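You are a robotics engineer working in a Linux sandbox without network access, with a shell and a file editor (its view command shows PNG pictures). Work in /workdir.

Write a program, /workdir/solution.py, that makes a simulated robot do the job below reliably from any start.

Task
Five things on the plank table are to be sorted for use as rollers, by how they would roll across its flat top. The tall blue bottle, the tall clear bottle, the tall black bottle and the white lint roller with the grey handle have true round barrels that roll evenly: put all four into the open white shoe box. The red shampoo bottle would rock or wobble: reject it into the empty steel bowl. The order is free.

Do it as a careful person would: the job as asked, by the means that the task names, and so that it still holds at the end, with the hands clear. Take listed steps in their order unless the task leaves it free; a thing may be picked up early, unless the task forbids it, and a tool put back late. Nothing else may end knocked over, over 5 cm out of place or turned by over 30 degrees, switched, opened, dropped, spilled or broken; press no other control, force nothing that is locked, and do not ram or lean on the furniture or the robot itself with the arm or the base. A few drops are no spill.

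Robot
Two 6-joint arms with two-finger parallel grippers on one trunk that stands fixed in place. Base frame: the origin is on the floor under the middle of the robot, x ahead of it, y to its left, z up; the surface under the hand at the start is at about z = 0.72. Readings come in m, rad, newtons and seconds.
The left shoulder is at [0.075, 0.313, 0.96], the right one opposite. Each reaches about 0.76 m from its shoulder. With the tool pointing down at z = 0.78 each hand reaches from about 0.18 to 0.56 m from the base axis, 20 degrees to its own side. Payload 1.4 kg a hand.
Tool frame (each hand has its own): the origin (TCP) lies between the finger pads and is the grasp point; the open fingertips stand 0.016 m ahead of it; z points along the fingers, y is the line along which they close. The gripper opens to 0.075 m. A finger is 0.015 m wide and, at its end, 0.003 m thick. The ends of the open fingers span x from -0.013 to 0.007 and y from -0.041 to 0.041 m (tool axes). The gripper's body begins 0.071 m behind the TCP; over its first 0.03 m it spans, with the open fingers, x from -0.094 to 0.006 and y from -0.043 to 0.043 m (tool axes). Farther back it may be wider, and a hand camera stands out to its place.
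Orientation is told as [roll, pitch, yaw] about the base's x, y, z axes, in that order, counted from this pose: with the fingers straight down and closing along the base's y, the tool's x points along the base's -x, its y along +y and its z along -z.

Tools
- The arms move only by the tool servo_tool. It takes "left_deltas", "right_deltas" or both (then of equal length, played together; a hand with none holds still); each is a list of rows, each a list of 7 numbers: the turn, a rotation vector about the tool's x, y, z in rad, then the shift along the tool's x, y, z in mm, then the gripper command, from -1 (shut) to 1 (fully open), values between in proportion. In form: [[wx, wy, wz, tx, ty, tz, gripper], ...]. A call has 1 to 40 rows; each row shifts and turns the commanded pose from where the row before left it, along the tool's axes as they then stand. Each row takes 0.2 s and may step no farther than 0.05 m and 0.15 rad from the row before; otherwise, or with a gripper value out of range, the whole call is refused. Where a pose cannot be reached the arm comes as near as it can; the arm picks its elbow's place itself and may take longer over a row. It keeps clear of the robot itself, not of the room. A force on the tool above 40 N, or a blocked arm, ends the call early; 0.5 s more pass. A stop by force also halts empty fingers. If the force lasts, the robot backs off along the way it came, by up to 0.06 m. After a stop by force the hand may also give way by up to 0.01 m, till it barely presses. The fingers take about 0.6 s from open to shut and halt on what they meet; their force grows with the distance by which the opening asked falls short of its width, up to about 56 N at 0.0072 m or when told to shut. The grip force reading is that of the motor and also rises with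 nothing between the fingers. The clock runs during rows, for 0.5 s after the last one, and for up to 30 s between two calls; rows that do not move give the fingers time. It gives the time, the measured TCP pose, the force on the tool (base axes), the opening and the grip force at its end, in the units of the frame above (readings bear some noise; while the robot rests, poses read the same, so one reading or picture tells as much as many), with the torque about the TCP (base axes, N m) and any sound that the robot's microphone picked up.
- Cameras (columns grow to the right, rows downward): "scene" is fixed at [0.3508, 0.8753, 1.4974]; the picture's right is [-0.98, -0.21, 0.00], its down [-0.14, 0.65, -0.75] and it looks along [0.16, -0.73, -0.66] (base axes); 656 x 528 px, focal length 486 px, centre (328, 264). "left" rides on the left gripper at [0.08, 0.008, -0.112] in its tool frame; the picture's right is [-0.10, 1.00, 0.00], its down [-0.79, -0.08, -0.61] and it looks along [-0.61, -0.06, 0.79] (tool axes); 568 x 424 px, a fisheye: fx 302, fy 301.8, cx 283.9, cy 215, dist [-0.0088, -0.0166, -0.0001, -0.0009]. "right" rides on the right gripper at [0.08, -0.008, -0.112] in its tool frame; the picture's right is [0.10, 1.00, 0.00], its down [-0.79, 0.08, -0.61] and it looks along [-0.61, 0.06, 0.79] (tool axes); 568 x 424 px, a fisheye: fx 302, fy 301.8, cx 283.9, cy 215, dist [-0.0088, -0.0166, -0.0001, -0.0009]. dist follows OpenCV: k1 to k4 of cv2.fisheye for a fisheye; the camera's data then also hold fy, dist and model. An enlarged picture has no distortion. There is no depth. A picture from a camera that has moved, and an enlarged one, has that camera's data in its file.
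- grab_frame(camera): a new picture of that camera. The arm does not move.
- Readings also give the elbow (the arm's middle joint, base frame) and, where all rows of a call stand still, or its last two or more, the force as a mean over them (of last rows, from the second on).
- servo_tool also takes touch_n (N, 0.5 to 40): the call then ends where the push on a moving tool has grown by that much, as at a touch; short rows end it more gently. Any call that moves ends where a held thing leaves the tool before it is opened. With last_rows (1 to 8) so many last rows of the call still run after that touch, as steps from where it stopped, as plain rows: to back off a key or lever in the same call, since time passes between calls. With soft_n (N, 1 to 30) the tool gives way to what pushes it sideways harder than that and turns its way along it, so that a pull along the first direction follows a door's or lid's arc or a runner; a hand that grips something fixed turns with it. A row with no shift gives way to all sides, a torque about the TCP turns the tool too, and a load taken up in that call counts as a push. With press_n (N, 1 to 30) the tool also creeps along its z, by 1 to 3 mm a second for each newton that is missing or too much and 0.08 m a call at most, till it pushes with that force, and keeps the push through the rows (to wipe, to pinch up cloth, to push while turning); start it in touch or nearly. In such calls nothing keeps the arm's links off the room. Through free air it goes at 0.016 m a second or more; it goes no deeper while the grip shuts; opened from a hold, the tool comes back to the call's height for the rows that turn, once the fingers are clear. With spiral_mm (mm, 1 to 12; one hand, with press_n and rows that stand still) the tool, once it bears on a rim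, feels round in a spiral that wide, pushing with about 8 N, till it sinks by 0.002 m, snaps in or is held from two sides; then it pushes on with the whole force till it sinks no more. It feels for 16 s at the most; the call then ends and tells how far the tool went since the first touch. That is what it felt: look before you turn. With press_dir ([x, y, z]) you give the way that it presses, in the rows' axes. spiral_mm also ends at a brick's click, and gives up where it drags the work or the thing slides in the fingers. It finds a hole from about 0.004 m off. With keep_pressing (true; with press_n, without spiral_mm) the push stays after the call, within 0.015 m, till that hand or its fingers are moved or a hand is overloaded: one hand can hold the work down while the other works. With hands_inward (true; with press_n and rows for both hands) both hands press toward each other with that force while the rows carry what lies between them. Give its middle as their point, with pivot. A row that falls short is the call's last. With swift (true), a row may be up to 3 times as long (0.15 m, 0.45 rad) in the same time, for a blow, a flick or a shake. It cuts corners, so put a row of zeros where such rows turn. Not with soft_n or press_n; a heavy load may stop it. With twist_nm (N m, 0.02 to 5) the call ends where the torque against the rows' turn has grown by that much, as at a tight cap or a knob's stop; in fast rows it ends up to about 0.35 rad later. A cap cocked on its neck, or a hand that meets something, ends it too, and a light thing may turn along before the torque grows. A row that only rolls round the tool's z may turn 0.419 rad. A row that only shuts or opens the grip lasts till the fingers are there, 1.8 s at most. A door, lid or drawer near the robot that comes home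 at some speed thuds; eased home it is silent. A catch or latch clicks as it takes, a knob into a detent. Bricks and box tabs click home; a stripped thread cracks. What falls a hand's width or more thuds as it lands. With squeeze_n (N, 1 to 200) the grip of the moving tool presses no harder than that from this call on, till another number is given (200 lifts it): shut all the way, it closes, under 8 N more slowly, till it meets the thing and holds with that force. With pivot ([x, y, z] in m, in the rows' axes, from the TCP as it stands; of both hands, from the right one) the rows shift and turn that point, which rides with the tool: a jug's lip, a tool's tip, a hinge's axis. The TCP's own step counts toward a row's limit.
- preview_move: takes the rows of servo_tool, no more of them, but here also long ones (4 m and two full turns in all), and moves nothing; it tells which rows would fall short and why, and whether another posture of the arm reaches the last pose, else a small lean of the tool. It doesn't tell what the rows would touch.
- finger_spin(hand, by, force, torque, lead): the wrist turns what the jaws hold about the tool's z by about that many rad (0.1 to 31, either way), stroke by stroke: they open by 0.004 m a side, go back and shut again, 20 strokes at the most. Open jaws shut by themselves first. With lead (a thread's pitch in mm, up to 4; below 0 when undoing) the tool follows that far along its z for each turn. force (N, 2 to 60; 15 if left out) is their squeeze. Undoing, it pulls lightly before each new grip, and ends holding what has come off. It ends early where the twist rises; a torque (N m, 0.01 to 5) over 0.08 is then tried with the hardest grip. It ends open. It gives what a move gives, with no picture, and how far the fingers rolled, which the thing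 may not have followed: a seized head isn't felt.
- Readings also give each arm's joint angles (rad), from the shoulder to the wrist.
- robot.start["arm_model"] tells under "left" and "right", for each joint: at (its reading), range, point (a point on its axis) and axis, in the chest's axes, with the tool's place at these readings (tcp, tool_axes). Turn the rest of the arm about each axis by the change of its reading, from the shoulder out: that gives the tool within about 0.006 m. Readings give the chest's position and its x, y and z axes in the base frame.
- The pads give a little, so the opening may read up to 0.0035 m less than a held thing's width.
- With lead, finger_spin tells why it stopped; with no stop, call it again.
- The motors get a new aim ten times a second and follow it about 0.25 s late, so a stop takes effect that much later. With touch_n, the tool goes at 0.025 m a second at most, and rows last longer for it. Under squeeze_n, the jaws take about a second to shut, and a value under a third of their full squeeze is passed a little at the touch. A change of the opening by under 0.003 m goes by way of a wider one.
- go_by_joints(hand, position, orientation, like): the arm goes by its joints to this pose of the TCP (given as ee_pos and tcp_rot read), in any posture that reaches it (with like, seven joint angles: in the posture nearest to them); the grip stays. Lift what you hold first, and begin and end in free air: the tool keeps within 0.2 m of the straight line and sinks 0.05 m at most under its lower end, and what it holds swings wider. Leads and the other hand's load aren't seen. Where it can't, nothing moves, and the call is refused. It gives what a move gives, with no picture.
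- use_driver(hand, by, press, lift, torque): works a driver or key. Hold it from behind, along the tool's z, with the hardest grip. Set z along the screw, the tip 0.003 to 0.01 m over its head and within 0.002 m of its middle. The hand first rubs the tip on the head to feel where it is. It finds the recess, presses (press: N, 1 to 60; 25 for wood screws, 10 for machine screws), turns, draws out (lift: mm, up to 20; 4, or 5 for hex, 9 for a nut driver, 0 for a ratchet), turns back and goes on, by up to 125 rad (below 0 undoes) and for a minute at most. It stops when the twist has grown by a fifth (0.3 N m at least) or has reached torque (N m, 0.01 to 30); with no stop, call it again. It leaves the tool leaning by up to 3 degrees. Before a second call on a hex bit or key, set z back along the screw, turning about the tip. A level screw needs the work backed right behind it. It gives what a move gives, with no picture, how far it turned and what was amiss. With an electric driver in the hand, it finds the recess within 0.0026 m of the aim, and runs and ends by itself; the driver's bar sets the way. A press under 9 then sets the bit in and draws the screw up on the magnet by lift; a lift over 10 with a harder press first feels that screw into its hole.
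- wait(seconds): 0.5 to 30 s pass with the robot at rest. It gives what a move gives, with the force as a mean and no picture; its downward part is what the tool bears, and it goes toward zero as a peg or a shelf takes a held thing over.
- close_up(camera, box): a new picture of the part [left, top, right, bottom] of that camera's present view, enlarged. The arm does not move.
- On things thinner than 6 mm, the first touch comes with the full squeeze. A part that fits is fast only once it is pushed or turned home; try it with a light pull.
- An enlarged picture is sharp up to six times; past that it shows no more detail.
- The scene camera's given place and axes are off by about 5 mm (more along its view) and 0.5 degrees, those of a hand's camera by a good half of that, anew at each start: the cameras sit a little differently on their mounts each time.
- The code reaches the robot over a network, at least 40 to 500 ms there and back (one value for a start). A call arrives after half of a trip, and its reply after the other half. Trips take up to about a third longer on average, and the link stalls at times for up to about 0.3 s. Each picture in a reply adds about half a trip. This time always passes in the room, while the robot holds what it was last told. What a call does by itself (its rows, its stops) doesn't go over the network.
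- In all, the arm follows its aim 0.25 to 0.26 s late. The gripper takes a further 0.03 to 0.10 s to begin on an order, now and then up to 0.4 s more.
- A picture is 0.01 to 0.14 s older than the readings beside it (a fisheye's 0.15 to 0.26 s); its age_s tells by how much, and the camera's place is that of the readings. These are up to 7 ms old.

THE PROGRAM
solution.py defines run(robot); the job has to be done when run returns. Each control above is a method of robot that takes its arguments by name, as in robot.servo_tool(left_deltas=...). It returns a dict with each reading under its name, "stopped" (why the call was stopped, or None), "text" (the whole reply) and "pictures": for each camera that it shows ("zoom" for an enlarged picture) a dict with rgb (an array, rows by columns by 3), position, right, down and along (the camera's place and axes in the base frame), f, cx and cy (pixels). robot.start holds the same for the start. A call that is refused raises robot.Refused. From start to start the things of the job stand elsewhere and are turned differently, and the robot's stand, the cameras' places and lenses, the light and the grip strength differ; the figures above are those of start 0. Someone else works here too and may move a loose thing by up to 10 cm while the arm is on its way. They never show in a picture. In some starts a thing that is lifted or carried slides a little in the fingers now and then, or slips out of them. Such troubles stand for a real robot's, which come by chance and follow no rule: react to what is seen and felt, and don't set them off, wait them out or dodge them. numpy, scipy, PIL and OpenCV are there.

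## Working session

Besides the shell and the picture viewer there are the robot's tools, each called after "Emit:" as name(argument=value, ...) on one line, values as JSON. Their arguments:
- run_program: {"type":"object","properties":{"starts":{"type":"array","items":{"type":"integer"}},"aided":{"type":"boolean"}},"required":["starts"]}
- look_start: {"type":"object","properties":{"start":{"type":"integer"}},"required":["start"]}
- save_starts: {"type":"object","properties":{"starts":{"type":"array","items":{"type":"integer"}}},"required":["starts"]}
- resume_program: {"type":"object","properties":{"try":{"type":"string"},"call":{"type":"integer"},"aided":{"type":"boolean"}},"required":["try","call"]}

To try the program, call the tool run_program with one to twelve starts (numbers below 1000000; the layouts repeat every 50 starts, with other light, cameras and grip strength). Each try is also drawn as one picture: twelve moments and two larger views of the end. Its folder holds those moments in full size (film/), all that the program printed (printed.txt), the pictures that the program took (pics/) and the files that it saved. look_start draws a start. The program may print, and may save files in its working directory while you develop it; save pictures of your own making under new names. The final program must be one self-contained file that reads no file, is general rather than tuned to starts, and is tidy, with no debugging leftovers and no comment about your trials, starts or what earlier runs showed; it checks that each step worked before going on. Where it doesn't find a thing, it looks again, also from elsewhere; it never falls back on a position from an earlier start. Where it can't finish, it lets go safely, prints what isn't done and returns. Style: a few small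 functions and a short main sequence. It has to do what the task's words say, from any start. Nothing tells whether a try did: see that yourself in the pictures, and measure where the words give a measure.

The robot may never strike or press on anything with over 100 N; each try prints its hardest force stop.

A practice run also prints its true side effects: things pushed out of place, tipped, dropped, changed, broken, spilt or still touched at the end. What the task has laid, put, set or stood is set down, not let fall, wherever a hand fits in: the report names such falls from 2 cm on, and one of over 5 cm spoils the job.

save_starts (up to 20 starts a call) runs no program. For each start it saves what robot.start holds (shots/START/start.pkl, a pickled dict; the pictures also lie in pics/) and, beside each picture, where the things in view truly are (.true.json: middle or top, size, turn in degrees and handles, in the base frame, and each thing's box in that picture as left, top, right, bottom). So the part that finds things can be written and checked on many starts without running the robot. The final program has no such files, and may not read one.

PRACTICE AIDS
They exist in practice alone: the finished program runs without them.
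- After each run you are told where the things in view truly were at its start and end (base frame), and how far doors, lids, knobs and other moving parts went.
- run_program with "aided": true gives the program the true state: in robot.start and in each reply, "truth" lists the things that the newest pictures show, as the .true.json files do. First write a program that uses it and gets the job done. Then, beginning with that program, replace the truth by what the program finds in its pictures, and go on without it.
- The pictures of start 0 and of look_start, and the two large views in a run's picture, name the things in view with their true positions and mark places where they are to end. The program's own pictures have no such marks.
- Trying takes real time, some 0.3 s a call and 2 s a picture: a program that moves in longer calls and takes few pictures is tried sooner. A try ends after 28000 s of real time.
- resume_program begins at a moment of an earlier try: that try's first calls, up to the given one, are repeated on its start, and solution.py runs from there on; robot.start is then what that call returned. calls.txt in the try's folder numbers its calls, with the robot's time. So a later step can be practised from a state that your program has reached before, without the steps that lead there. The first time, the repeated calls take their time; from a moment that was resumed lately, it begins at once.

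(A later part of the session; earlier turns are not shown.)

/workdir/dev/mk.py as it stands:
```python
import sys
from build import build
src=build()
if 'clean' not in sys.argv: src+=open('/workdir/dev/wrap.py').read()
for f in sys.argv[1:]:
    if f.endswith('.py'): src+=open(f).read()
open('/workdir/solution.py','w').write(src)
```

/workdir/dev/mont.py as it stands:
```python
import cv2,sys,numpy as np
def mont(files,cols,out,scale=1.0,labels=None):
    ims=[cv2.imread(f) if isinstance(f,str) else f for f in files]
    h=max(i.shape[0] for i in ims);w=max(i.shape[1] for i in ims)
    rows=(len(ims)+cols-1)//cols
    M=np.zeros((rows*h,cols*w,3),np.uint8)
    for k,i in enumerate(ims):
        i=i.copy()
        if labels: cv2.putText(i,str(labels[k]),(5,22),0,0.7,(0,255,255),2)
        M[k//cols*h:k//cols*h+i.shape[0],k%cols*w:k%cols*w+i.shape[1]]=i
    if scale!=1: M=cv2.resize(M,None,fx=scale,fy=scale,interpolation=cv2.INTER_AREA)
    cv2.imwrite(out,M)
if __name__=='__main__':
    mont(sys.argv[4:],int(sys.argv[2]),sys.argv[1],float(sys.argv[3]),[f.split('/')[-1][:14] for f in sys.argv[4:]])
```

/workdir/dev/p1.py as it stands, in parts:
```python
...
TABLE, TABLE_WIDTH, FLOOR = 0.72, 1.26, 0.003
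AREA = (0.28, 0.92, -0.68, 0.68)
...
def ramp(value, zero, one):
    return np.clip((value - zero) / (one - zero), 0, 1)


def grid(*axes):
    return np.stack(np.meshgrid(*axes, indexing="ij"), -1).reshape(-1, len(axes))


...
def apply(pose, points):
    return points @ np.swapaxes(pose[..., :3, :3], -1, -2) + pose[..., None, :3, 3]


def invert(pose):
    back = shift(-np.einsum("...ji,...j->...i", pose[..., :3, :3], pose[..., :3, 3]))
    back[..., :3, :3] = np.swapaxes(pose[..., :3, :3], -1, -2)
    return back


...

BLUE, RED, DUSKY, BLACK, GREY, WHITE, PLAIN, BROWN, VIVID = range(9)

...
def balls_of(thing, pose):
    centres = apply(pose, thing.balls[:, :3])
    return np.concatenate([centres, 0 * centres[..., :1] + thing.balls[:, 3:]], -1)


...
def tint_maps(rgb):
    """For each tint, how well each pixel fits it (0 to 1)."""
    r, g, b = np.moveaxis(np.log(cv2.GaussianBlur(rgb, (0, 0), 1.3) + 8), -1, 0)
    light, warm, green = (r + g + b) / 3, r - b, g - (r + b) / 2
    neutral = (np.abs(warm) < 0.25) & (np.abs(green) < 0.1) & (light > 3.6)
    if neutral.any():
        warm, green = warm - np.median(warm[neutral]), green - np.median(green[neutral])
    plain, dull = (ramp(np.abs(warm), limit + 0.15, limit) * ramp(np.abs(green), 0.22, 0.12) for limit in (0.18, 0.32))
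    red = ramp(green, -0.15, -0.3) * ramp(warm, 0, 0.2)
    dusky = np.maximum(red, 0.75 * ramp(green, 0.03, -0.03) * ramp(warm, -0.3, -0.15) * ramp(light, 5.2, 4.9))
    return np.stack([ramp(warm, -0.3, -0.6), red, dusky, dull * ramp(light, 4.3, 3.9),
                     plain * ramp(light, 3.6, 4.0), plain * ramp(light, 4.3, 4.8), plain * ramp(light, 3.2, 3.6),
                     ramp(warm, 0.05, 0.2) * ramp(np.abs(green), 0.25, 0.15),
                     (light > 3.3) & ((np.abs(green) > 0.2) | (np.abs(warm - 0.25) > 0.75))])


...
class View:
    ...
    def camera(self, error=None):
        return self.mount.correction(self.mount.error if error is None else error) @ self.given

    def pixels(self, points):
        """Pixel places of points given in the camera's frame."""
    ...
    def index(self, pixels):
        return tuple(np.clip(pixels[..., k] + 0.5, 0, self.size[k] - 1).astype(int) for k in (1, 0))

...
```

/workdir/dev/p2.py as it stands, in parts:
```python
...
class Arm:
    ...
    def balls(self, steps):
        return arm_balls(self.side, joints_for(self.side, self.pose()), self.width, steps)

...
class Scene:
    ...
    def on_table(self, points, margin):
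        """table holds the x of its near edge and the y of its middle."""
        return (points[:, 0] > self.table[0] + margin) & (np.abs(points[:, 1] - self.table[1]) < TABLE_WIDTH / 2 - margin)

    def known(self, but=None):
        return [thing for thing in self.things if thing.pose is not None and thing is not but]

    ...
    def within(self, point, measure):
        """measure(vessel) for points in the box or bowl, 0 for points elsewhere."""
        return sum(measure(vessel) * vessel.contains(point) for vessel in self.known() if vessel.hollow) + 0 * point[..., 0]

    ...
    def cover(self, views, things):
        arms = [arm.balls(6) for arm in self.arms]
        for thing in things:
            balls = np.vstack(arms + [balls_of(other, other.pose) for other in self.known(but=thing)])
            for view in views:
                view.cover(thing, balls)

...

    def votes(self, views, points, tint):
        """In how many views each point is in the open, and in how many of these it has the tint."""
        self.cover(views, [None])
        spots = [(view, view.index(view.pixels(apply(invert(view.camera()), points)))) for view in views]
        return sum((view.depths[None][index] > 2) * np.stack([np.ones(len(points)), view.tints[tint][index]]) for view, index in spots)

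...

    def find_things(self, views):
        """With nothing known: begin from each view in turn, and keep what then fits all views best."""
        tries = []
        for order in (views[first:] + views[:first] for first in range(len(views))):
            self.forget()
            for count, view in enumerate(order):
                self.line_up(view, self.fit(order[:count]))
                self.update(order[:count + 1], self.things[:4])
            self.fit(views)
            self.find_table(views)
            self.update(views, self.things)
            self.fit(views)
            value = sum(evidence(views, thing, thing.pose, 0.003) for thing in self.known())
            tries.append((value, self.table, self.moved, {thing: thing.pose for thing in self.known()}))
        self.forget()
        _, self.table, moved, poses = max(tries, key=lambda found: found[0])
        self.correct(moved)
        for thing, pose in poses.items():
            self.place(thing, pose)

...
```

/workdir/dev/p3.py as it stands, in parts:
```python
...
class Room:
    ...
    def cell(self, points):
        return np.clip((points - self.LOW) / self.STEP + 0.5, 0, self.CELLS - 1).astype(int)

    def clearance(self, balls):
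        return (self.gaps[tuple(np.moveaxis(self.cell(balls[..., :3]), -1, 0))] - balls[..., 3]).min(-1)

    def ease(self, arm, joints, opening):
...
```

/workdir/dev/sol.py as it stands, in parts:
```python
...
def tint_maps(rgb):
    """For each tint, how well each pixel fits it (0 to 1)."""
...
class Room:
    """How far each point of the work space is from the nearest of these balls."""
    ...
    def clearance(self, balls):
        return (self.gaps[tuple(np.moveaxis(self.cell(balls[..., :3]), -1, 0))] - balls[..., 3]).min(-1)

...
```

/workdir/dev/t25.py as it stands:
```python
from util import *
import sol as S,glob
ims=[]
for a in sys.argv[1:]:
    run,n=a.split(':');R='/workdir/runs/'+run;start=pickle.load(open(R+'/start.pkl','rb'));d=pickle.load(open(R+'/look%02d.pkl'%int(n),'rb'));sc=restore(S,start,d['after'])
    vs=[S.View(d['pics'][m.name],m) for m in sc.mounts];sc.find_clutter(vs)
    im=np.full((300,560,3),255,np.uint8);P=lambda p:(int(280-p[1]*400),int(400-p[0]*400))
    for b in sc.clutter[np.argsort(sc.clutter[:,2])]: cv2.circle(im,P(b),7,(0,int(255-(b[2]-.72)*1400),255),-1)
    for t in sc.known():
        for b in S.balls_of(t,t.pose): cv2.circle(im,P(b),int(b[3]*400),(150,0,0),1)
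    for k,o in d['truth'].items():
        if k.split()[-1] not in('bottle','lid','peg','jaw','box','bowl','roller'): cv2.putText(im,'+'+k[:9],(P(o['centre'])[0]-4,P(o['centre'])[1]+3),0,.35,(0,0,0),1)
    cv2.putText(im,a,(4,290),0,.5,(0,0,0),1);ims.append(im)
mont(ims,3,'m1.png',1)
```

View /workdir/dev/m1.png

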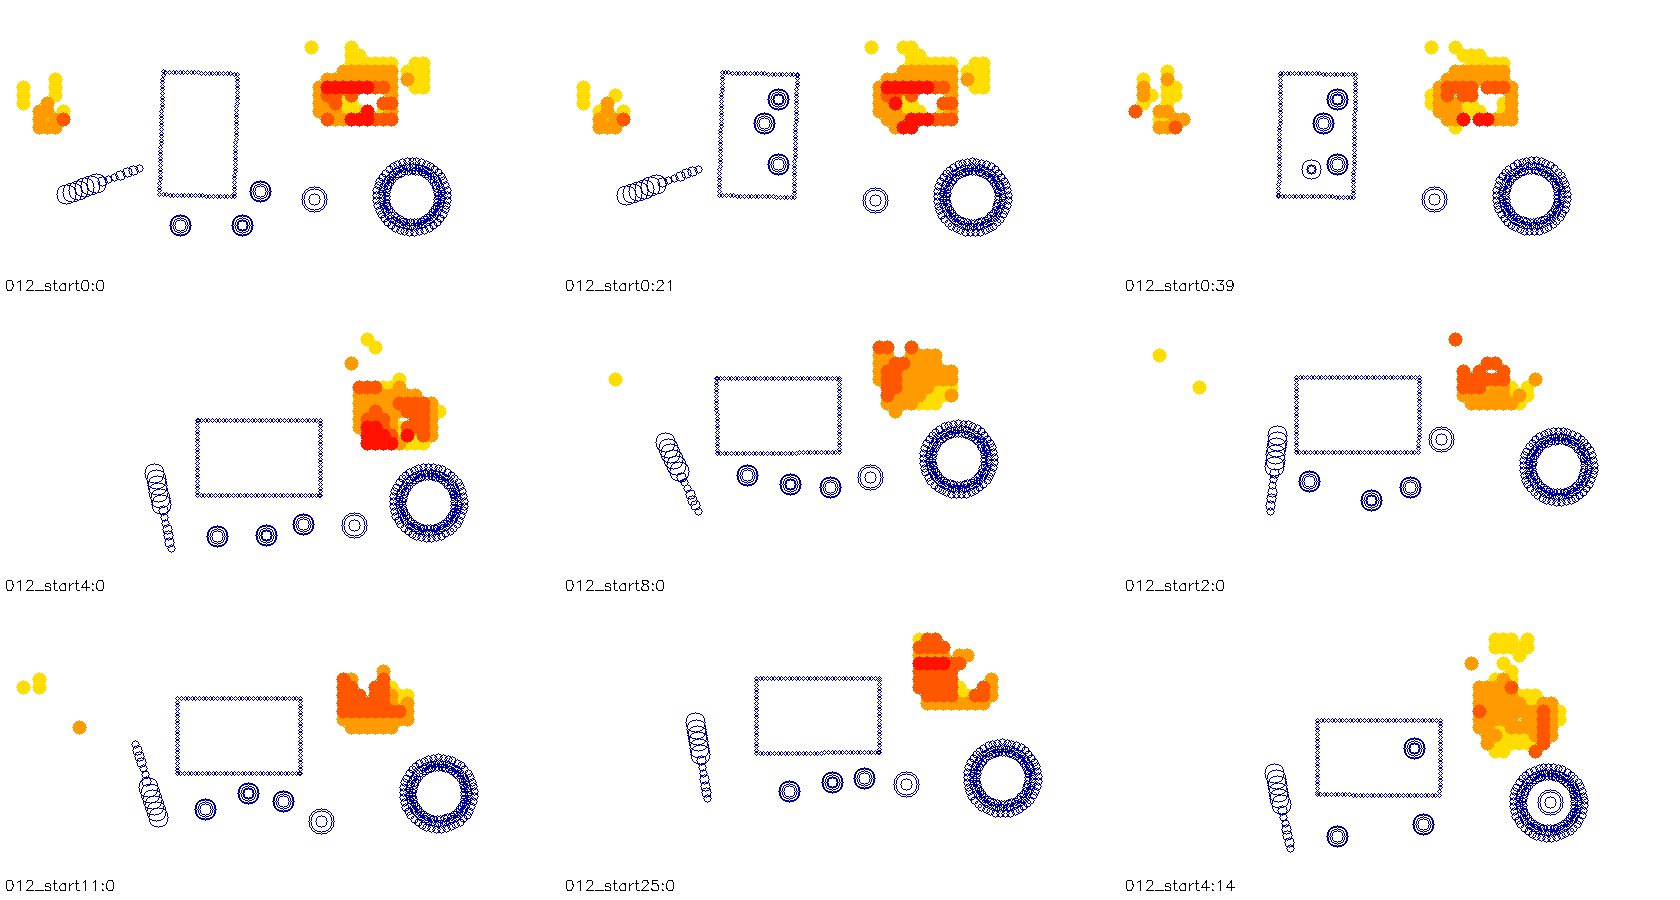

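```bash
cd /workdir/dev; python3 - <<'E'
s=open('p1.py').read()
s=s.replace("BLUE, RED, DUSKY, BLACK, GREY, WHITE, PLAIN, BROWN, VIVID = range(9)","BLUE, RED, DUSKY, BLACK, GREY, WHITE, PLAIN, BROWN = range(8)")
s=s.replace('''                     ramp(warm, 0.05, 0.2) * ramp(np.abs(green), 0.25, 0.15),
                     (light > 3.3) & ((np.abs(green) > 0.2) | (np.abs(warm - 0.25) > 0.75))])
''','''                     ramp(warm, 0.05, 0.2) * ramp(warm, 1.2, 1.0) * ramp(np.abs(green), 0.25, 0.15)])
''')
open('p1.py','w').write(s)
s=open('p2.py').read()
a=s.index('    def votes');b=s.index('    def find_things')
s=s[:a]+'''    def wood_at(self, views, points):
        """In how many views each point is in the open, and in how many of these it has the colour of the planks."""
        self.cover(views, [None])
        spots = [(view, view.index(view.pixels(apply(invert(view.camera()), points)))) for view in views]
        return sum((view.depths[None][index] > 2) * np.stack([np.ones(len(points)), view.tints[BROWN][index]]) for view, index in spots)

    def find_table(self, views):
        def wood_on(table):
            self.table = table
            return self.on_table(spots, 0) @ (wooden - 0.55 * shown)

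        spots = grid(np.arange(0.2, 0.7, 0.01), np.arange(-0.85, 0.85, 0.01), [TABLE])
        shown, wooden = self.wood_at(views, spots)
        self.table = max(grid(np.arange(0.245, 0.6, 0.01), np.arange(-0.205, 0.2, 0.01)), key=wood_on)

    def find_clutter(self, views):
        """Stack balls on the table where, away from the things, no view shows the planks."""
        axes = np.arange(*AREA[:2], 0.01), np.arange(*AREA[2:], 0.01), TABLE + np.arange(6) * 0.03
        points = grid(*axes)
        shown, wooden = self.wood_at(views, points)
        near = Room(np.vstack([self.clutter[:0], *(balls_of(thing, thing.pose) for thing in self.known())]))
        away = near.clearance(np.pad(points, ((0, 0), (0, 1)))[:, None]) > 0.05
        solid = ((shown > 0) & (wooden < 0.5) & away & self.on_table(points, 0.03)).reshape(*map(len, axes)).cumprod(2)
        solid = cv2.morphologyEx(np.uint8(solid), cv2.MORPH_OPEN, np.ones((3, 3)))
        points = points.reshape(*solid.shape, 3)[::2, ::2][solid[::2, ::2] > 0]
        self.clutter = np.column_stack([points, np.full(len(points), 0.015)])

'''+s[b:]
open('p2.py','w').write(s)
E
python3 mk.py; python3 t25.py 012_start0:0 012_start0:21 012_start0:39 012_start4:0 012_start8:0 012_start2:0 012_start11:0 012_start25:0 012_start4:14 012_start25:30 012_start8:40 012_start2:21
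```

```text
(no output)
```

View /workdir/dev/m1.png

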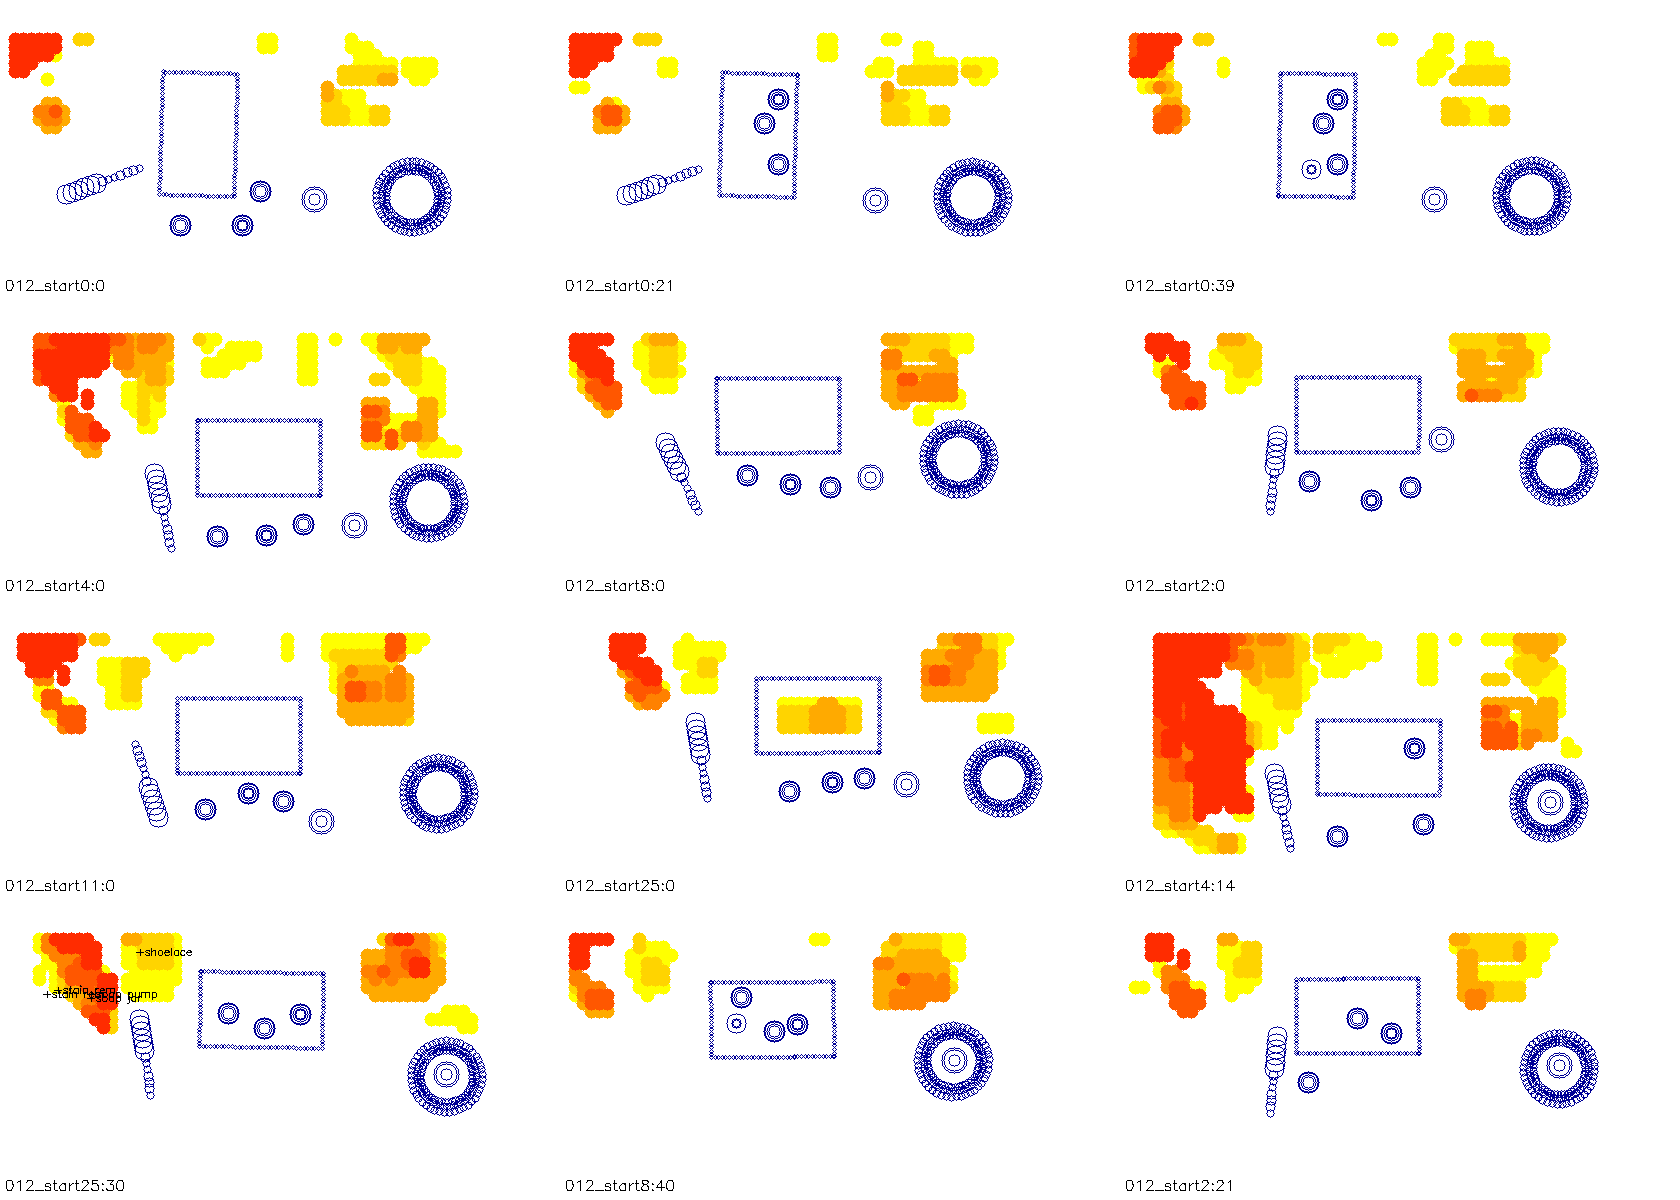

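```bash
cd /workdir/dev; python3 - <<'E'
from util import *
import sol as S
ims=[]
for run,n,c in(('012_start4',14,'left'),('012_start25',30,'left'),('012_start4',14,'scene')):
    d=pickle.load(open('/workdir/runs/%s/look%02d.pkl'%(run,n),'rb'));rgb=d['pics'][c]['rgb'];T=S.tint_maps(rgb.astype(np.float32))
    ims.append(cv2.resize(rgb[...,::-1],(454,340)));ims.append(cv2.resize(cv2.cvtColor(np.uint8(255*T[S.BROWN]),cv2.COLOR_GRAY2BGR),(454,340)))
mont(ims[::2]+ims[1::2],3,'m1.png',1)
E
```

```text
(no output)
```

View /workdir/dev/m1.png

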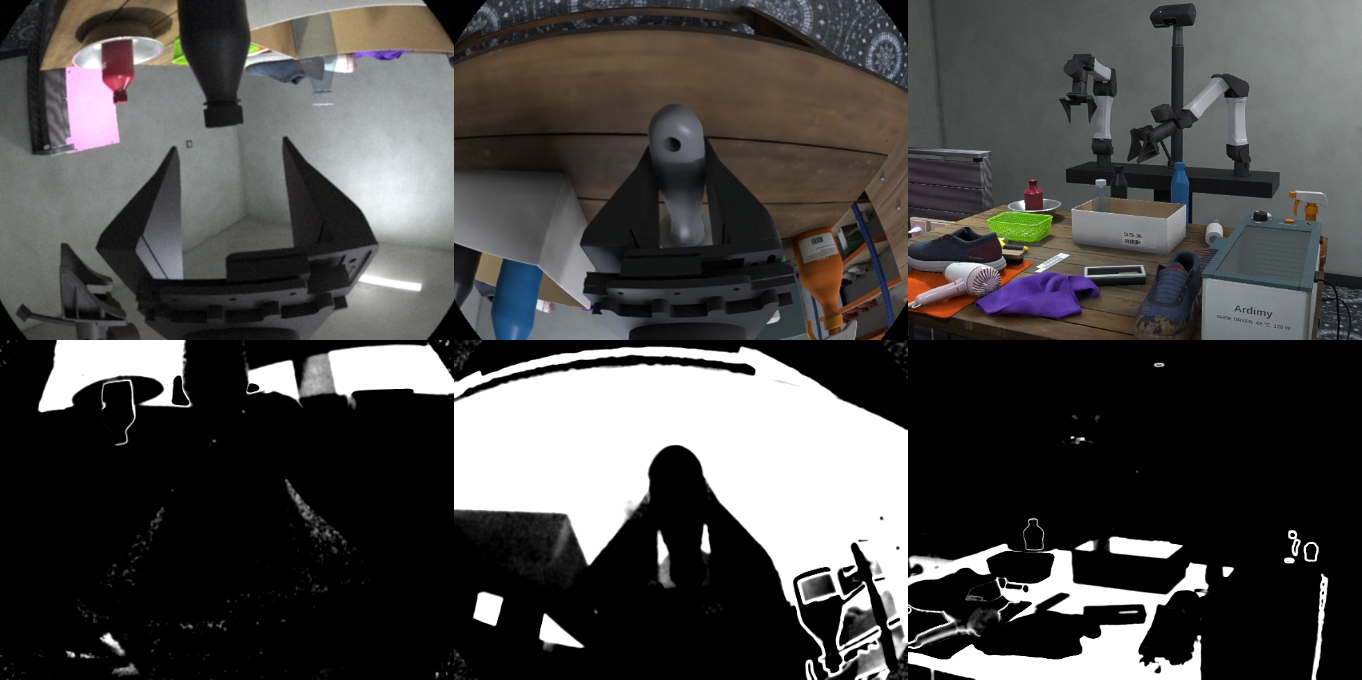

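```bash
cd /workdir/dev; python3 - <<'E'
s=open('p2.py').read()
s=s.replace('''        shown, wooden = self.wood_at(views, points)
        near = Room(np.vstack([self.clutter[:0], *(balls_of(thing, thing.pose) for thing in self.known())]))
        away = near.clearance(np.pad(points, ((0, 0), (0, 1)))[:, None]) > 0.05
''','''        shown, wooden = self.wood_at(views[1:], points)[0], self.wood_at(views, points)[1]
        near = Room(ball for thing in self.known() for ball in balls_of(thing, thing.pose))
        away = (near.gap(points) > 0.05) & (self.within(points, lambda vessel: 1) == 0)
''')
open('p2.py','w').write(s)
s=open('p3.py').read()
s=s.replace('''    def clearance(self, balls):
        return (self.gaps[tuple(np.moveaxis(self.cell(balls[..., :3]), -1, 0))] - balls[..., 3]).min(-1)
''','''    def gap(self, points):
        return self.gaps[tuple(np.moveaxis(self.cell(points), -1, 0))]

    def clearance(self, balls):
        return (self.gap(balls[..., :3]) - balls[..., 3]).min(-1)
''')
open('p3.py','w').write(s)
E
python3 mk.py; export OMP_NUM_THREADS=1; (timeout 570 python3 t9.py "[25,11,24,18,8,28,27]" > o1.txt 2>&1 &  python3 t25.py 012_start0:0 012_start0:38 012_start0:39 012_start4:0 012_start8:0 012_start2:0 012_start11:0 012_start25:0 010_start27:0; wait); cat o1.txt
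```

```text
25 20s red r g55 23/23 | bla r g10 19/23 | blu l g10 17/23 | cle l g10 11/16 | lin l g140 14/22 T0 | lin l g25 16/16
11 20s red r g55 23/23 | cle l g25 14/23 | bla r g10 20/23 | blu l g25 17/23 | lin l g-20  4/22 T0 | lin l g10 15/15
24 20s red r g55 23/23 | cle l g25 20/23 | bla r g10 21/23 | blu l g25 14/16 | lin l g-20  8/22 T0 | lin l g10 18/18
18 18s red r g55 23/23 | cle l g25 18/23 | bla r g10 20/22 | blu l g25 14/17 | lin l g25 12/16
 8 14s red r g55 23/23 | cle l g10 17/21 | blu l g10 18/23 | bla l g25 13/16 | lin l g185 15/22 T0 | lin l g25 17/17
28 11s red r g55 23/23 | cle l g25 13/16 | bla r g10 18/19 | blu l g10 20/23 | lin l g155 16/22 T0 | lin l g25 17/17
27 15s red r g40 23/23 | cle l g25 20/23 | blu l g10 19/23 | bla l g10 12/16 | lin l g10 19/19
```

View /workdir/dev/m1.png

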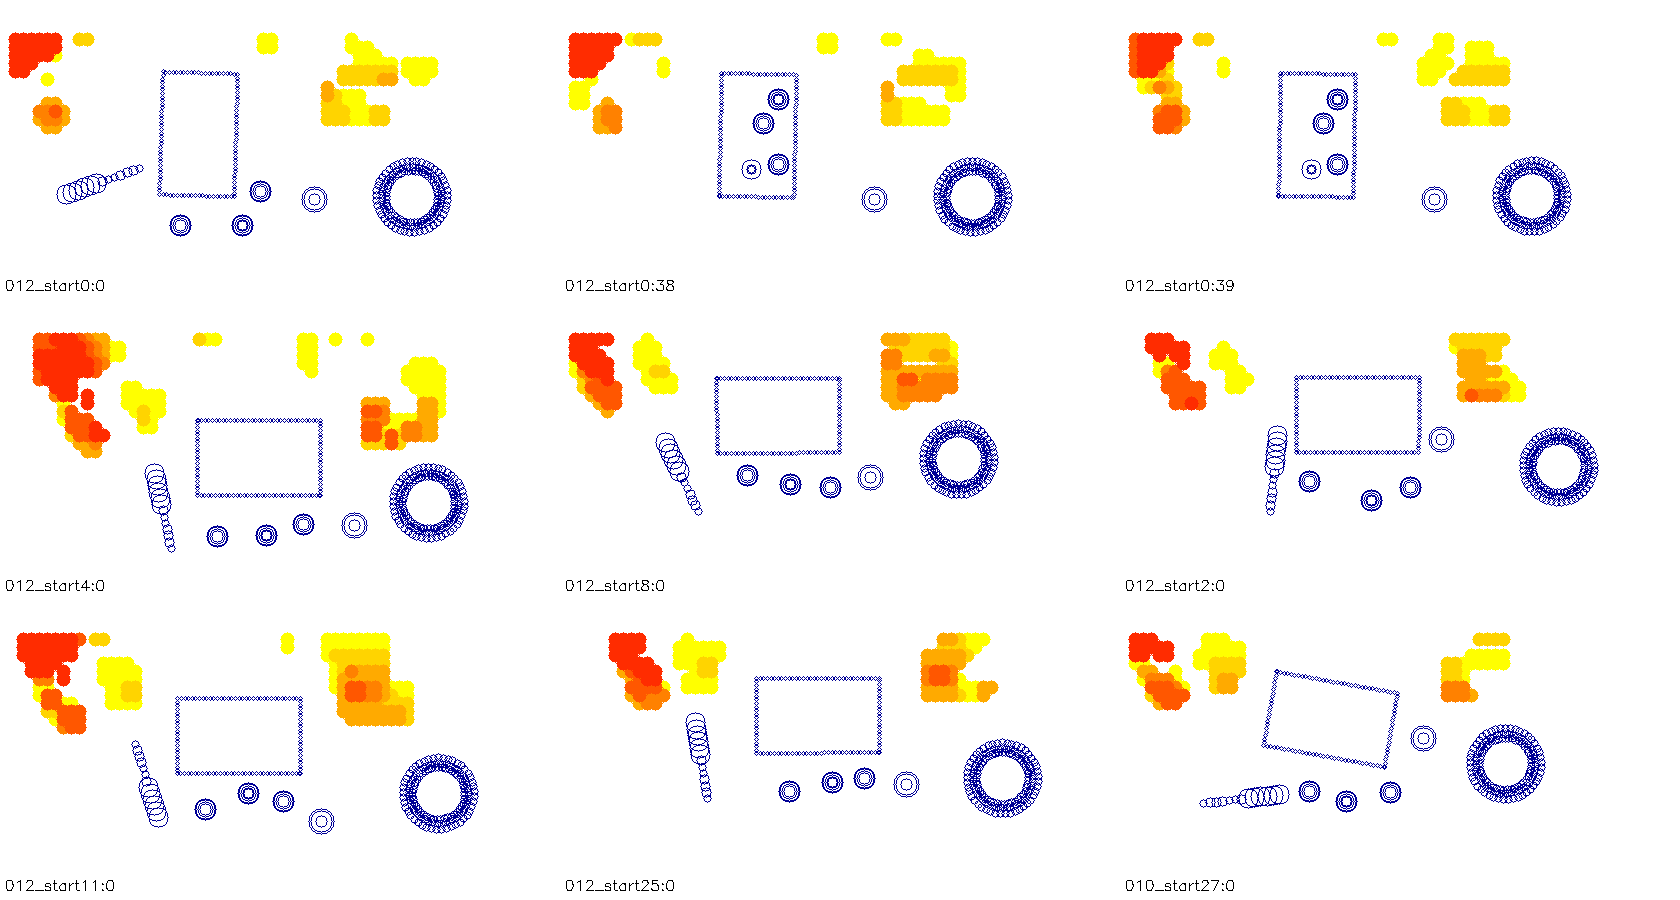

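Emit:
run_program(starts=[25,24,18,28,1,13,16,19], aided=true)

```text
start 25: the program ran to its end; ended at 462 s after 240 calls; force stops 0; side effects: none; picture: runs/013_start25/film.png
truly, at the start (base frame, m): lint roller middle [0.599, 0.345, 0.746], turned 9.0 degrees; shoe box middle [0.712, 0.055, 0.778], turned 90.0 degrees; empty black bottle middle [0.555, -0.062, 0.829], turned -6.0 degrees; empty clear bottle middle [0.546, 0.018, 0.819], turned 174.0 degrees; empty blue bottle middle [0.523, 0.126, 0.839], turned -7.0 degrees; red shampoo bottle middle [0.539, -0.167, 0.794], turned -138.0 degrees; bright steel rinse bowl middle [0.554, -0.41, 0.748], turned -90.0 degrees; lid middle [0.555, -0.062, 0.933], turned -7.0 degrees; lid middle [0.539, -0.167, 0.863], turned -138.0 degrees; lid middle [0.546, 0.018, 0.913], turned 174.0 degrees; lid middle [0.523, 0.126, 0.953], turned -7.0 degrees
truly, at the end (base frame, m): lint roller middle [0.67, 0.165, 0.832], turned 163.0 degrees; shoe box middle [0.712, 0.055, 0.778], turned 90.0 degrees; empty black bottle middle [0.668, 0.006, 0.833], turned 31.0 degrees; empty clear bottle middle [0.702, -0.052, 0.823], turned -135.0 degrees; empty blue bottle middle [0.7, 0.091, 0.843], turned 5.0 degrees; red shampoo bottle middle [0.558, -0.41, 0.798], turned -165.0 degrees; bright steel rinse bowl middle [0.554, -0.41, 0.748], turned -90.0 degrees; lid middle [0.558, -0.41, 0.867], turned -165.0 degrees
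truly, parts that move: clothes peg jaw turns from 0 (shut) to 15 (open) degrees: -0 at the start, -0 to -0 on the way, -0 at the end; clothes peg jaw turns from 0 (shut) to 15 (open) degrees: -0 at the start, -0 to -0 on the way, -0 at the end; clothes peg jaw turns from 0 (shut) to 15 (open) degrees: -0 at the start, -0 to -0 on the way, -0 at the end; clothes peg jaw turns from 0 (shut) to 15 (open) degrees: -0 at the start, -0 to -0 on the way, -0 at the end; glass case lid turns from 0 (shut) to 105 (open) degrees: -0 at the start, -0 to -0 on the way, -0 at the end; clothes peg jaw turns from 0 (shut) to 15 (open) degrees: -0 at the start, -0 to -0 on the way, -0 at the end; soap pump slides from 0 (shut) to 13 (open) mm: -0 at the start, -0 to -0 on the way, -0 at the end; stain remover spray trigger turns from 0 (shut) to 20 (open) degrees: -0 at the start, -0 to -0 on the way, -0 at the end
All five things are sorted.

start 24: the program ran to its end; ended at 438 s after 227 calls; force stops 0; side effects: none; picture: runs/013_start24/film.png
truly, at the start (base frame, m): lint roller middle [0.561, 0.351, 0.746], turned -154.0 degrees; shoe box middle [0.662, 0.105, 0.778], turned 90.0 degrees; empty black bottle middle [0.513, -0.027, 0.829], turned -101.0 degrees; empty clear bottle middle [0.494, 0.075, 0.819], turned 130.0 degrees; empty blue bottle middle [0.457, 0.17, 0.839], turned -77.0 degrees; red shampoo bottle middle [0.478, -0.138, 0.794], turned -103.0 degrees; bright steel rinse bowl middle [0.514, -0.367, 0.748], turned -102.0 degrees; lid middle [0.478, -0.138, 0.863], turned -103.0 degrees; lid middle [0.513, -0.027, 0.933], turned -101.0 degrees; lid middle [0.494, 0.075, 0.913], turned 130.0 degrees; lid middle [0.457, 0.17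, 0.953], turned -77.0 degrees
truly, at the end (base frame, m): lint roller middle [0.616, 0.171, 0.832], turned 164.0 degrees; shoe box middle [0.662, 0.105, 0.778], turned 90.0 degrees; empty black bottle middle [0.683, 0.169, 0.833], turned -87.0 degrees; empty clear bottle middle [0.653, 0.083, 0.823], turned 117.0 degrees; empty blue bottle middle [0.629, 0.018, 0.843], turned -90.0 degrees; red shampoo bottle middle [0.516, -0.368, 0.798], turned -141.0 degrees; bright steel rinse bowl middle [0.514, -0.367, 0.748], turned -102.0 degrees; lid middle [0.516, -0.368, 0.867], turned -141.0 degrees; lid middle [0.683, 0.169, 0.937], turned -87.0 degrees; lid middle [0.653, 0.083, 0.917], turned 117.0 degrees
truly, parts that move: clothes peg jaw turns from 0 (shut) to 15 (open) degrees: -0 at the start, -0 to -0 on the way, -0 at the end; clothes peg jaw turns from 0 (shut) to 15 (open) degrees: -0 at the start, -0 to -0 on the way, -0 at the end; clothes peg jaw turns from 0 (shut) to 15 (open) degrees: -0 at the start, -0 to -0 on the way, -0 at the end; soap pump slides from 0 (shut) to 13 (open) mm: -0 at the start, -0 to -0 on the way, -0 at the end; glass case lid turns from 0 (shut) to 105 (open) degrees: -0 at the start, -0 to -0 on the way, -0 at the end; stain remover spray trigger turns from 0 (shut) to 20 (open) degrees: -0 at the start, -0 to -0 on the way, -0 at the end
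All five things are sorted.

start 18: the program ran to its end; ended at 425 s after 195 calls; force stops 0; side effects: none; picture: runs/013_start18/film.png
truly, at the start (base frame, m): lint roller middle [0.569, 0.352, 0.746], turned -81.0 degrees; shoe box middle [0.662, 0.055, 0.778], turned 90.0 degrees; empty black bottle middle [0.52, -0.06, 0.829], turned 90.0 degrees; empty clear bottle middle [0.489, 0.032, 0.819], turned 68.0 degrees; empty blue bottle middle [0.476, 0.125, 0.839], turned 112.0 degrees; red shampoo bottle middle [0.449, -0.164, 0.794], turned 106.0 degrees; bright steel rinse bowl middle [0.503, -0.407, 0.748], turned -76.0 degrees; lid middle [0.449, -0.164, 0.863], turned 106.0 degrees; lid middle [0.52, -0.06, 0.933], turned 90.0 degrees; lid middle [0.489, 0.032, 0.913], turned 68.0 degrees; lid middle [0.476, 0.125, 0.953], turned 112.0 degrees
truly, at the end (base frame, m): lint roller middle [0.618, 0.141, 0.832], turned 177.0 degrees; shoe box middle [0.662, 0.055, 0.778], turned 90.0 degrees; empty black bottle middle [0.654, -0.026, 0.833], turned 90.0 degrees; empty clear bottle middle [0.686, 0.139, 0.823], turned 29.0 degrees; empty blue bottle middle [0.682, 0.054, 0.843], turned 112.0 degrees; red shampoo bottle middle [0.506, -0.407, 0.798], turned 80.0 degrees; bright steel rinse bowl middle [0.503, -0.407, 0.748], turned -76.0 degrees; lid middle [0.506, -0.407, 0.867], turned 80.0 degrees
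truly, parts that move: clothes peg jaw turns from 0 (shut) to 15 (open) degrees: -0 at the start, -0 to -0 on the way, -0 at the end; clothes peg jaw turns from 0 (shut) to 15 (open) degrees: -0 at the start, -0 to -0 on the way, -0 at the end; clothes peg jaw turns from 0 (shut) to 15 (open) degrees: -0 at the start, -0 to -0 on the way, -0 at the end; clothes peg jaw turns from 0 (shut) to 15 (open) degrees: -0 at the start, -0 to -0 on the way, -0 at the end; clothes peg jaw turns from 0 (shut) to 15 (open) degrees: -0 at the start, -0 to -0 on the way, -0 at the end; soap pump slides from 0 (shut) to 13 (open) mm: -0 at the start, -0 to -0 on the way, -0 at the end; drying time dial turns from -60 (shut) to 60 (open) degrees: -60 at the start, -60 to -60 on the way, -60 at the end; glass case lid turns from 0 (shut) to 105 (open) degrees: -0 at the start, -0 to -0 on the way, -0 at the end
All five things are sorted.

start 28: the program ran to its end; ended at 581 s after 264 calls; force stops 0; side effects: none; picture: runs/013_start28/film.png
truly, at the start (base frame, m): lint roller middle [0.567, 0.41, 0.746], turned 43.0 degrees; shoe box middle [0.712, 0.105, 0.778], turned 90.0 degrees; empty black bottle middle [0.561, -0.018, 0.829], turned 5.0 degrees; empty clear bottle middle [0.521, 0.067, 0.819], turned -91.0 degrees; empty blue bottle middle [0.488, 0.149, 0.839], turned 164.0 degrees; red shampoo bottle middle [0.551, -0.128, 0.794], turned -146.0 degrees; bright steel rinse bowl middle [0.602, -0.388, 0.748], turned 173.0 degrees; lid middle [0.561, -0.018, 0.933], turned 5.0 degrees; lid middle [0.551, -0.128, 0.863], turned -146.0 degrees; lid middle [0.521, 0.067, 0.913], turned -91.0 degrees; lid middle [0.488, 0.149, 0.953], turned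 164.0 degrees
truly, at the end (base frame, m): lint roller middle [0.668, 0.193, 0.832], turned 167.0 degrees; shoe box middle [0.712, 0.105, 0.778], turned 90.0 degrees; empty black bottle middle [0.673, 0.023, 0.833], turned 4.0 degrees; empty clear bottle middle [0.672, 0.104, 0.823], turned -160.0 degrees; empty blue bottle middle [0.73, 0.17, 0.843], turned 176.0 degrees; red shampoo bottle middle [0.604, -0.389, 0.798], turned -165.0 degrees; bright steel rinse bowl middle [0.602, -0.388, 0.748], turned 173.0 degrees; lid middle [0.604, -0.389, 0.867], turned -165.0 degrees
truly, parts that move: clothes peg jaw turns from 0 (shut) to 15 (open) degrees: -0 at the start, -0 to -0 on the way, -0 at the end; clothes peg jaw turns from 0 (shut) to 15 (open) degrees: -0 at the start, -0 to -0 on the way, -0 at the end; clothes peg jaw turns from 0 (shut) to 15 (open) degrees: -0 at the start, -0 to -0 on the way, -0 at the end; clothes peg jaw turns from 0 (shut) to 15 (open) degrees: -0 at the start, -0 to -0 on the way, -0 at the end; clothes peg jaw turns from 0 (shut) to 15 (open) degrees: -0 at the start, -0 to -0 on the way, -0 at the end; soap pump slides from 0 (shut) to 13 (open) mm: -0 at the start, -0 to -0 on the way, -0 at the end; clothes peg jaw turns from 0 (shut) to 15 (open) degrees: -0 at the start, -0 to -0 on the way, -0 at the end; glass case lid turns from 0 (shut) to 105 (open) degrees: -0 at the start, -0 to -0 on the way, -0 at the end
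stopped in row 5 (right hand): the held thing left the tool; the commanded pose is now the measured one
All five things are sorted.

start 1: the program ran to its end; ended at 540 s after 245 calls; force stops 0; side effects: none; picture: runs/013_start1/film.png
truly, at the start (base frame, m): lint roller middle [0.542, 0.348, 0.746], turned 56.0 degrees; shoe box middle [0.692, 0.038, 0.778], turned 91.0 degrees; empty black bottle middle [0.501, -0.078, 0.829], turned 7.0 degrees; empty clear bottle middle [0.537, 0.041, 0.819], turned -172.0 degrees; empty blue bottle middle [0.493, 0.135, 0.839], turned -118.0 degrees; red shampoo bottle middle [0.535, -0.162, 0.794], turned 83.0 degrees; bright steel rinse bowl middle [0.554, -0.357, 0.748], turned 162.0 degrees; lid middle [0.501, -0.078, 0.933], turned 7.0 degrees; lid middle [0.535, -0.162, 0.863], turned 83.0 degrees; lid middle [0.537, 0.041, 0.913], turned -172.0 degrees; lid middle [0.493, 0.135, 0.953], turned -118.0 degrees
truly, at the end (base frame, m): lint roller middle [0.647, 0.145, 0.832], turned 164.0 degrees; shoe box middle [0.692, 0.038, 0.778], turned 91.0 degrees; empty black bottle middle [0.683, 0.078, 0.833], turned 60.0 degrees; empty clear bottle middle [0.683, -0.006, 0.823], turned 164.0 degrees; empty blue bottle middle [0.656, -0.07, 0.843], turned -129.0 degrees; red shampoo bottle middle [0.558, -0.357, 0.798], turned 19.0 degrees; bright steel rinse bowl middle [0.554, -0.357, 0.748], turned 162.0 degrees; lid middle [0.558, -0.357, 0.867], turned 19.0 degrees
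truly, parts that move: clothes peg jaw turns from 0 (shut) to 15 (open) degrees: -0 at the start, -0 to -0 on the way, -0 at the end; clothes peg jaw turns from 0 (shut) to 15 (open) degrees: -0 at the start, -0 to -0 on the way, -0 at the end; clothes peg jaw turns from 0 (shut) to 15 (open) degrees: -0 at the start, -0 to -0 on the way, -0 at the end; clothes peg jaw turns from 0 (shut) to 15 (open) degrees: -0 at the start, -0 to -0 on the way, -0 at the end; clothes peg jaw turns from 0 (shut) to 15 (open) degrees: -0 at the start, -0 to -0 on the way, -0 at the end; clothes peg jaw turns from 0 (shut) to 15 (open) degrees: -0 at the start, -0 to -0 on the way, -0 at the end; soap pump slides from 0 (shut) to 13 (open) mm: -0 at the start, -0 to -0 on the way, -0 at the end; stain remover spray trigger turns from 0 (shut) to 20 (open) degrees: -0 at the start, -0 to -0 on the way, -0 at the end
the lint roller is not where it was
All five things are sorted.

start 13: the program ran to its end; ended at 486 s after 224 calls; force stops 0; side effects: none; picture: runs/013_start13/film.png
truly, at the start (base frame, m): lint roller middle [0.508, 0.302, 0.746], turned 157.0 degrees; shoe box middle [0.662, 0.055, 0.778], turned 90.0 degrees; empty black bottle middle [0.455, -0.06, 0.829], turned 173.0 degrees; empty clear bottle middle [0.485, 0.033, 0.819], turned -62.0 degrees; empty blue bottle middle [0.434, 0.116, 0.839], turned -179.0 degrees; red shampoo bottle middle [0.497, -0.145, 0.794], turned 94.0 degrees; bright steel rinse bowl middle [0.539, -0.395, 0.748], turned 55.0 degrees; lid middle [0.434, 0.116, 0.953], turned -179.0 degrees; lid middle [0.455, -0.06, 0.933], turned 173.0 degrees; lid middle [0.485, 0.033, 0.913], turned -62.0 degrees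; lid middle [0.497, -0.145, 0.863], turned 94.0 degrees
truly, at the end (base frame, m): lint roller middle [0.618, 0.139, 0.832], turned 165.0 degrees; shoe box middle [0.662, 0.055, 0.778], turned 90.0 degrees; empty black bottle middle [0.659, -0.029, 0.833], turned 173.0 degrees; empty clear bottle middle [0.652, 0.078, 0.823], turned -88.0 degrees; empty blue bottle middle [0.714, 0.136, 0.843], turned -154.0 degrees; red shampoo bottle middle [0.542, -0.394, 0.798], turned 17.0 degrees; bright steel rinse bowl middle [0.539, -0.395, 0.748], turned 55.0 degrees; lid middle [0.542, -0.394, 0.867], turned 17.0 degrees
truly, parts that move: clothes peg jaw turns from 0 (shut) to 15 (open) degrees: -0 at the start, -0 to -0 on the way, -0 at the end; clothes peg jaw turns from 0 (shut) to 15 (open) degrees: -0 at the start, -0 to -0 on the way, -0 at the end; clothes peg jaw turns from 0 (shut) to 15 (open) degrees: -0 at the start, -0 to -0 on the way, -0 at the end; clothes peg jaw turns from 0 (shut) to 15 (open) degrees: -0 at the start, -0 to -0 on the way, -0 at the end; clothes peg jaw turns from 0 (shut) to 15 (open) degrees: -0 at the start, -0 to -0 on the way, -0 at the end; clothes peg jaw turns from 0 (shut) to 15 (open) degrees: -0 at the start, -0 to -0 on the way, -0 at the end; soap pump slides from 0 (shut) to 13 (open) mm: -0 at the start, -0 to -0 on the way, -0 at the end; glass case lid turns from 0 (shut) to 105 (open) degrees: -0 at the start, -0 to -0 on the way, -0 at the end
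All five things are sorted.

start 16: the program ran to its end; ended at 400 s after 208 calls; force stops 0; side effects: none; picture: runs/013_start16/film.png
truly, at the start (base frame, m): lint roller middle [0.462, 0.344, 0.746], turned -61.0 degrees; shoe box middle [0.612, 0.055, 0.778], turned 90.0 degrees; empty black bottle middle [0.455, -0.159, 0.829], turned 4.0 degrees; empty clear bottle middle [0.413, 0.024, 0.819], turned 113.0 degrees; empty blue bottle middle [0.426, 0.178, 0.839], turned 128.0 degrees; red shampoo bottle middle [0.445, -0.247, 0.794], turned 164.0 degrees; bright steel rinse bowl middle [0.502, -0.438, 0.748], turned 73.0 degrees; lid middle [0.426, 0.178, 0.953], turned 128.0 degrees; lid middle [0.455, -0.159, 0.933], turned 4.0 degrees; lid middle [0.413, 0.024, 0.913], turned 113.0 degrees; lid middle [0.445, -0.247, 0.863], turned 164.0 degrees; soap pump middle [0.665, 0.475, 0.854], slid to -0.0 (shut 0.0, open 0.013)
truly, at the end (base frame, m): lint roller middle [0.565, -0.034, 0.832], turned 135.0 degrees; shoe box middle [0.612, 0.055, 0.778], turned 90.0 degrees; empty black bottle middle [0.631, 0.054, 0.833], turned 42.0 degrees; empty clear bottle middle [0.638, -0.027, 0.823], turned 88.0 degrees; empty blue bottle middle [0.633, 0.138, 0.843], turned 128.0 degrees; red shampoo bottle middle [0.509, -0.438, 0.798], turned 112.0 degrees; bright steel rinse bowl middle [0.502, -0.438, 0.748], turned 73.0 degrees; lid middle [0.509, -0.438, 0.867], turned 112.0 degrees; lid middle [0.633, 0.138, 0.957], turned 128.0 degrees; lid middle [0.631, 0.054, 0.937], turned 42.0 degrees
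truly, parts that move: soap pump slides from 0 (shut) to 13 (open) mm: -0 at the start, -0 to -0 on the way, -0 at the end; clothes peg jaw turns from 0 (shut) to 15 (open) degrees: -0 at the start, -0 to -0 on the way, -0 at the end; clothes peg jaw turns from 0 (shut) to 15 (open) degrees: -0 at the start, -0 to -0 on the way, -0 at the end; clothes peg jaw turns from 0 (shut) to 15 (open) degrees: -0 at the start, -0 to -0 on the way, -0 at the end; power strip switch turns from -9 (shut) to 9 (open) degrees: 9 at the start, 9 to 9 on the way, 9 at the end; clothes peg jaw turns from 0 (shut) to 15 (open) degrees: -0 at the start, -0 to -0 on the way, -0 at the end; clothes peg jaw turns from 0 (shut) to 15 (open) degrees: -0 at the start, -0 to -0 on the way, -0 at the end; glass case lid turns from 0 (shut) to 105 (open) degrees: -0 at the start, -0 to -0 on the way, -0 at the end
All five things are sorted.

start 19: the program ran to its end; ended at 559 s after 257 calls; force stops 0; side effects: none; picture: runs/013_start19/film.png
truly, at the start (base frame, m): lint roller middle [0.532, 0.36, 0.746], turned -68.0 degrees; shoe box middle [0.662, 0.055, 0.778], turned 90.0 degrees; empty black bottle middle [0.444, -0.061, 0.829], turned -9.0 degrees; empty clear bottle middle [0.465, 0.035, 0.819], turned -166.0 degrees; empty blue bottle middle [0.478, 0.149, 0.839], turned 39.0 degrees; red shampoo bottle middle [0.508, -0.15, 0.794], turned 102.0 degrees; bright steel rinse bowl middle [0.498, -0.364, 0.748], turned 76.0 degrees; lid middle [0.444, -0.061, 0.933], turned -9.0 degrees; lid middle [0.465, 0.035, 0.913], turned -166.0 degrees; lid middle [0.508, -0.15, 0.863], turned 102.0 degrees; lid middle [0.478, 0.149, 0.953], turned 39.0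 degrees
truly, at the end (base frame, m): lint roller middle [0.658, 0.162, 0.832], turned 167.0 degrees; shoe box middle [0.662, 0.055, 0.778], turned 90.0 degrees; empty black bottle middle [0.66, 0.069, 0.833], turned 30.0 degrees; empty clear bottle middle [0.653, -0.009, 0.823], turned -153.0 degrees; empty blue bottle middle [0.716, 0.14, 0.843], turned 26.0 degrees; red shampoo bottle middle [0.505, -0.364, 0.798], turned 64.0 degrees; bright steel rinse bowl middle [0.498, -0.364, 0.748], turned 76.0 degrees; lid middle [0.505, -0.364, 0.867], turned 64.0 degrees; lid middle [0.66, 0.069, 0.937], turned 30.0 degrees; lid middle [0.716, 0.14, 0.957], turned 26.0 degrees
truly, parts that move: clothes peg jaw turns from 0 (shut) to 15 (open) degrees: -0 at the start, -0 to -0 on the way, -0 at the end; clothes peg jaw turns from 0 (shut) to 15 (open) degrees: -0 at the start, -0 to -0 on the way, -0 at the end; clothes peg jaw turns from 0 (shut) to 15 (open) degrees: -0 at the start, -0 to -0 on the way, -0 at the end; clothes peg jaw turns from 0 (shut) to 15 (open) degrees: -0 at the start, -0 to -0 on the way, -0 at the end; clothes peg jaw turns from 0 (shut) to 15 (open) degrees: -0 at the start, -0 to -0 on the way, -0 at the end; clothes peg jaw turns from 0 (shut) to 15 (open) degrees: -0 at the start, -0 to -0 on the way, -0 at the end; glass case lid turns from 0 (shut) to 105 (open) degrees: -0 at the start, -0 to -0 on the way, -0 at the end; soap pump slides from 0 (shut) to 13 (open) mm: -0 at the start, -0 to -0 on the way, -0 at the end
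the lint roller is not where it was
the lint roller is not where it was
the lint roller is not where it was
the lint roller is not where it was
the lint roller is not where it was
the lint roller is not where it was
All five things are sorted.
```

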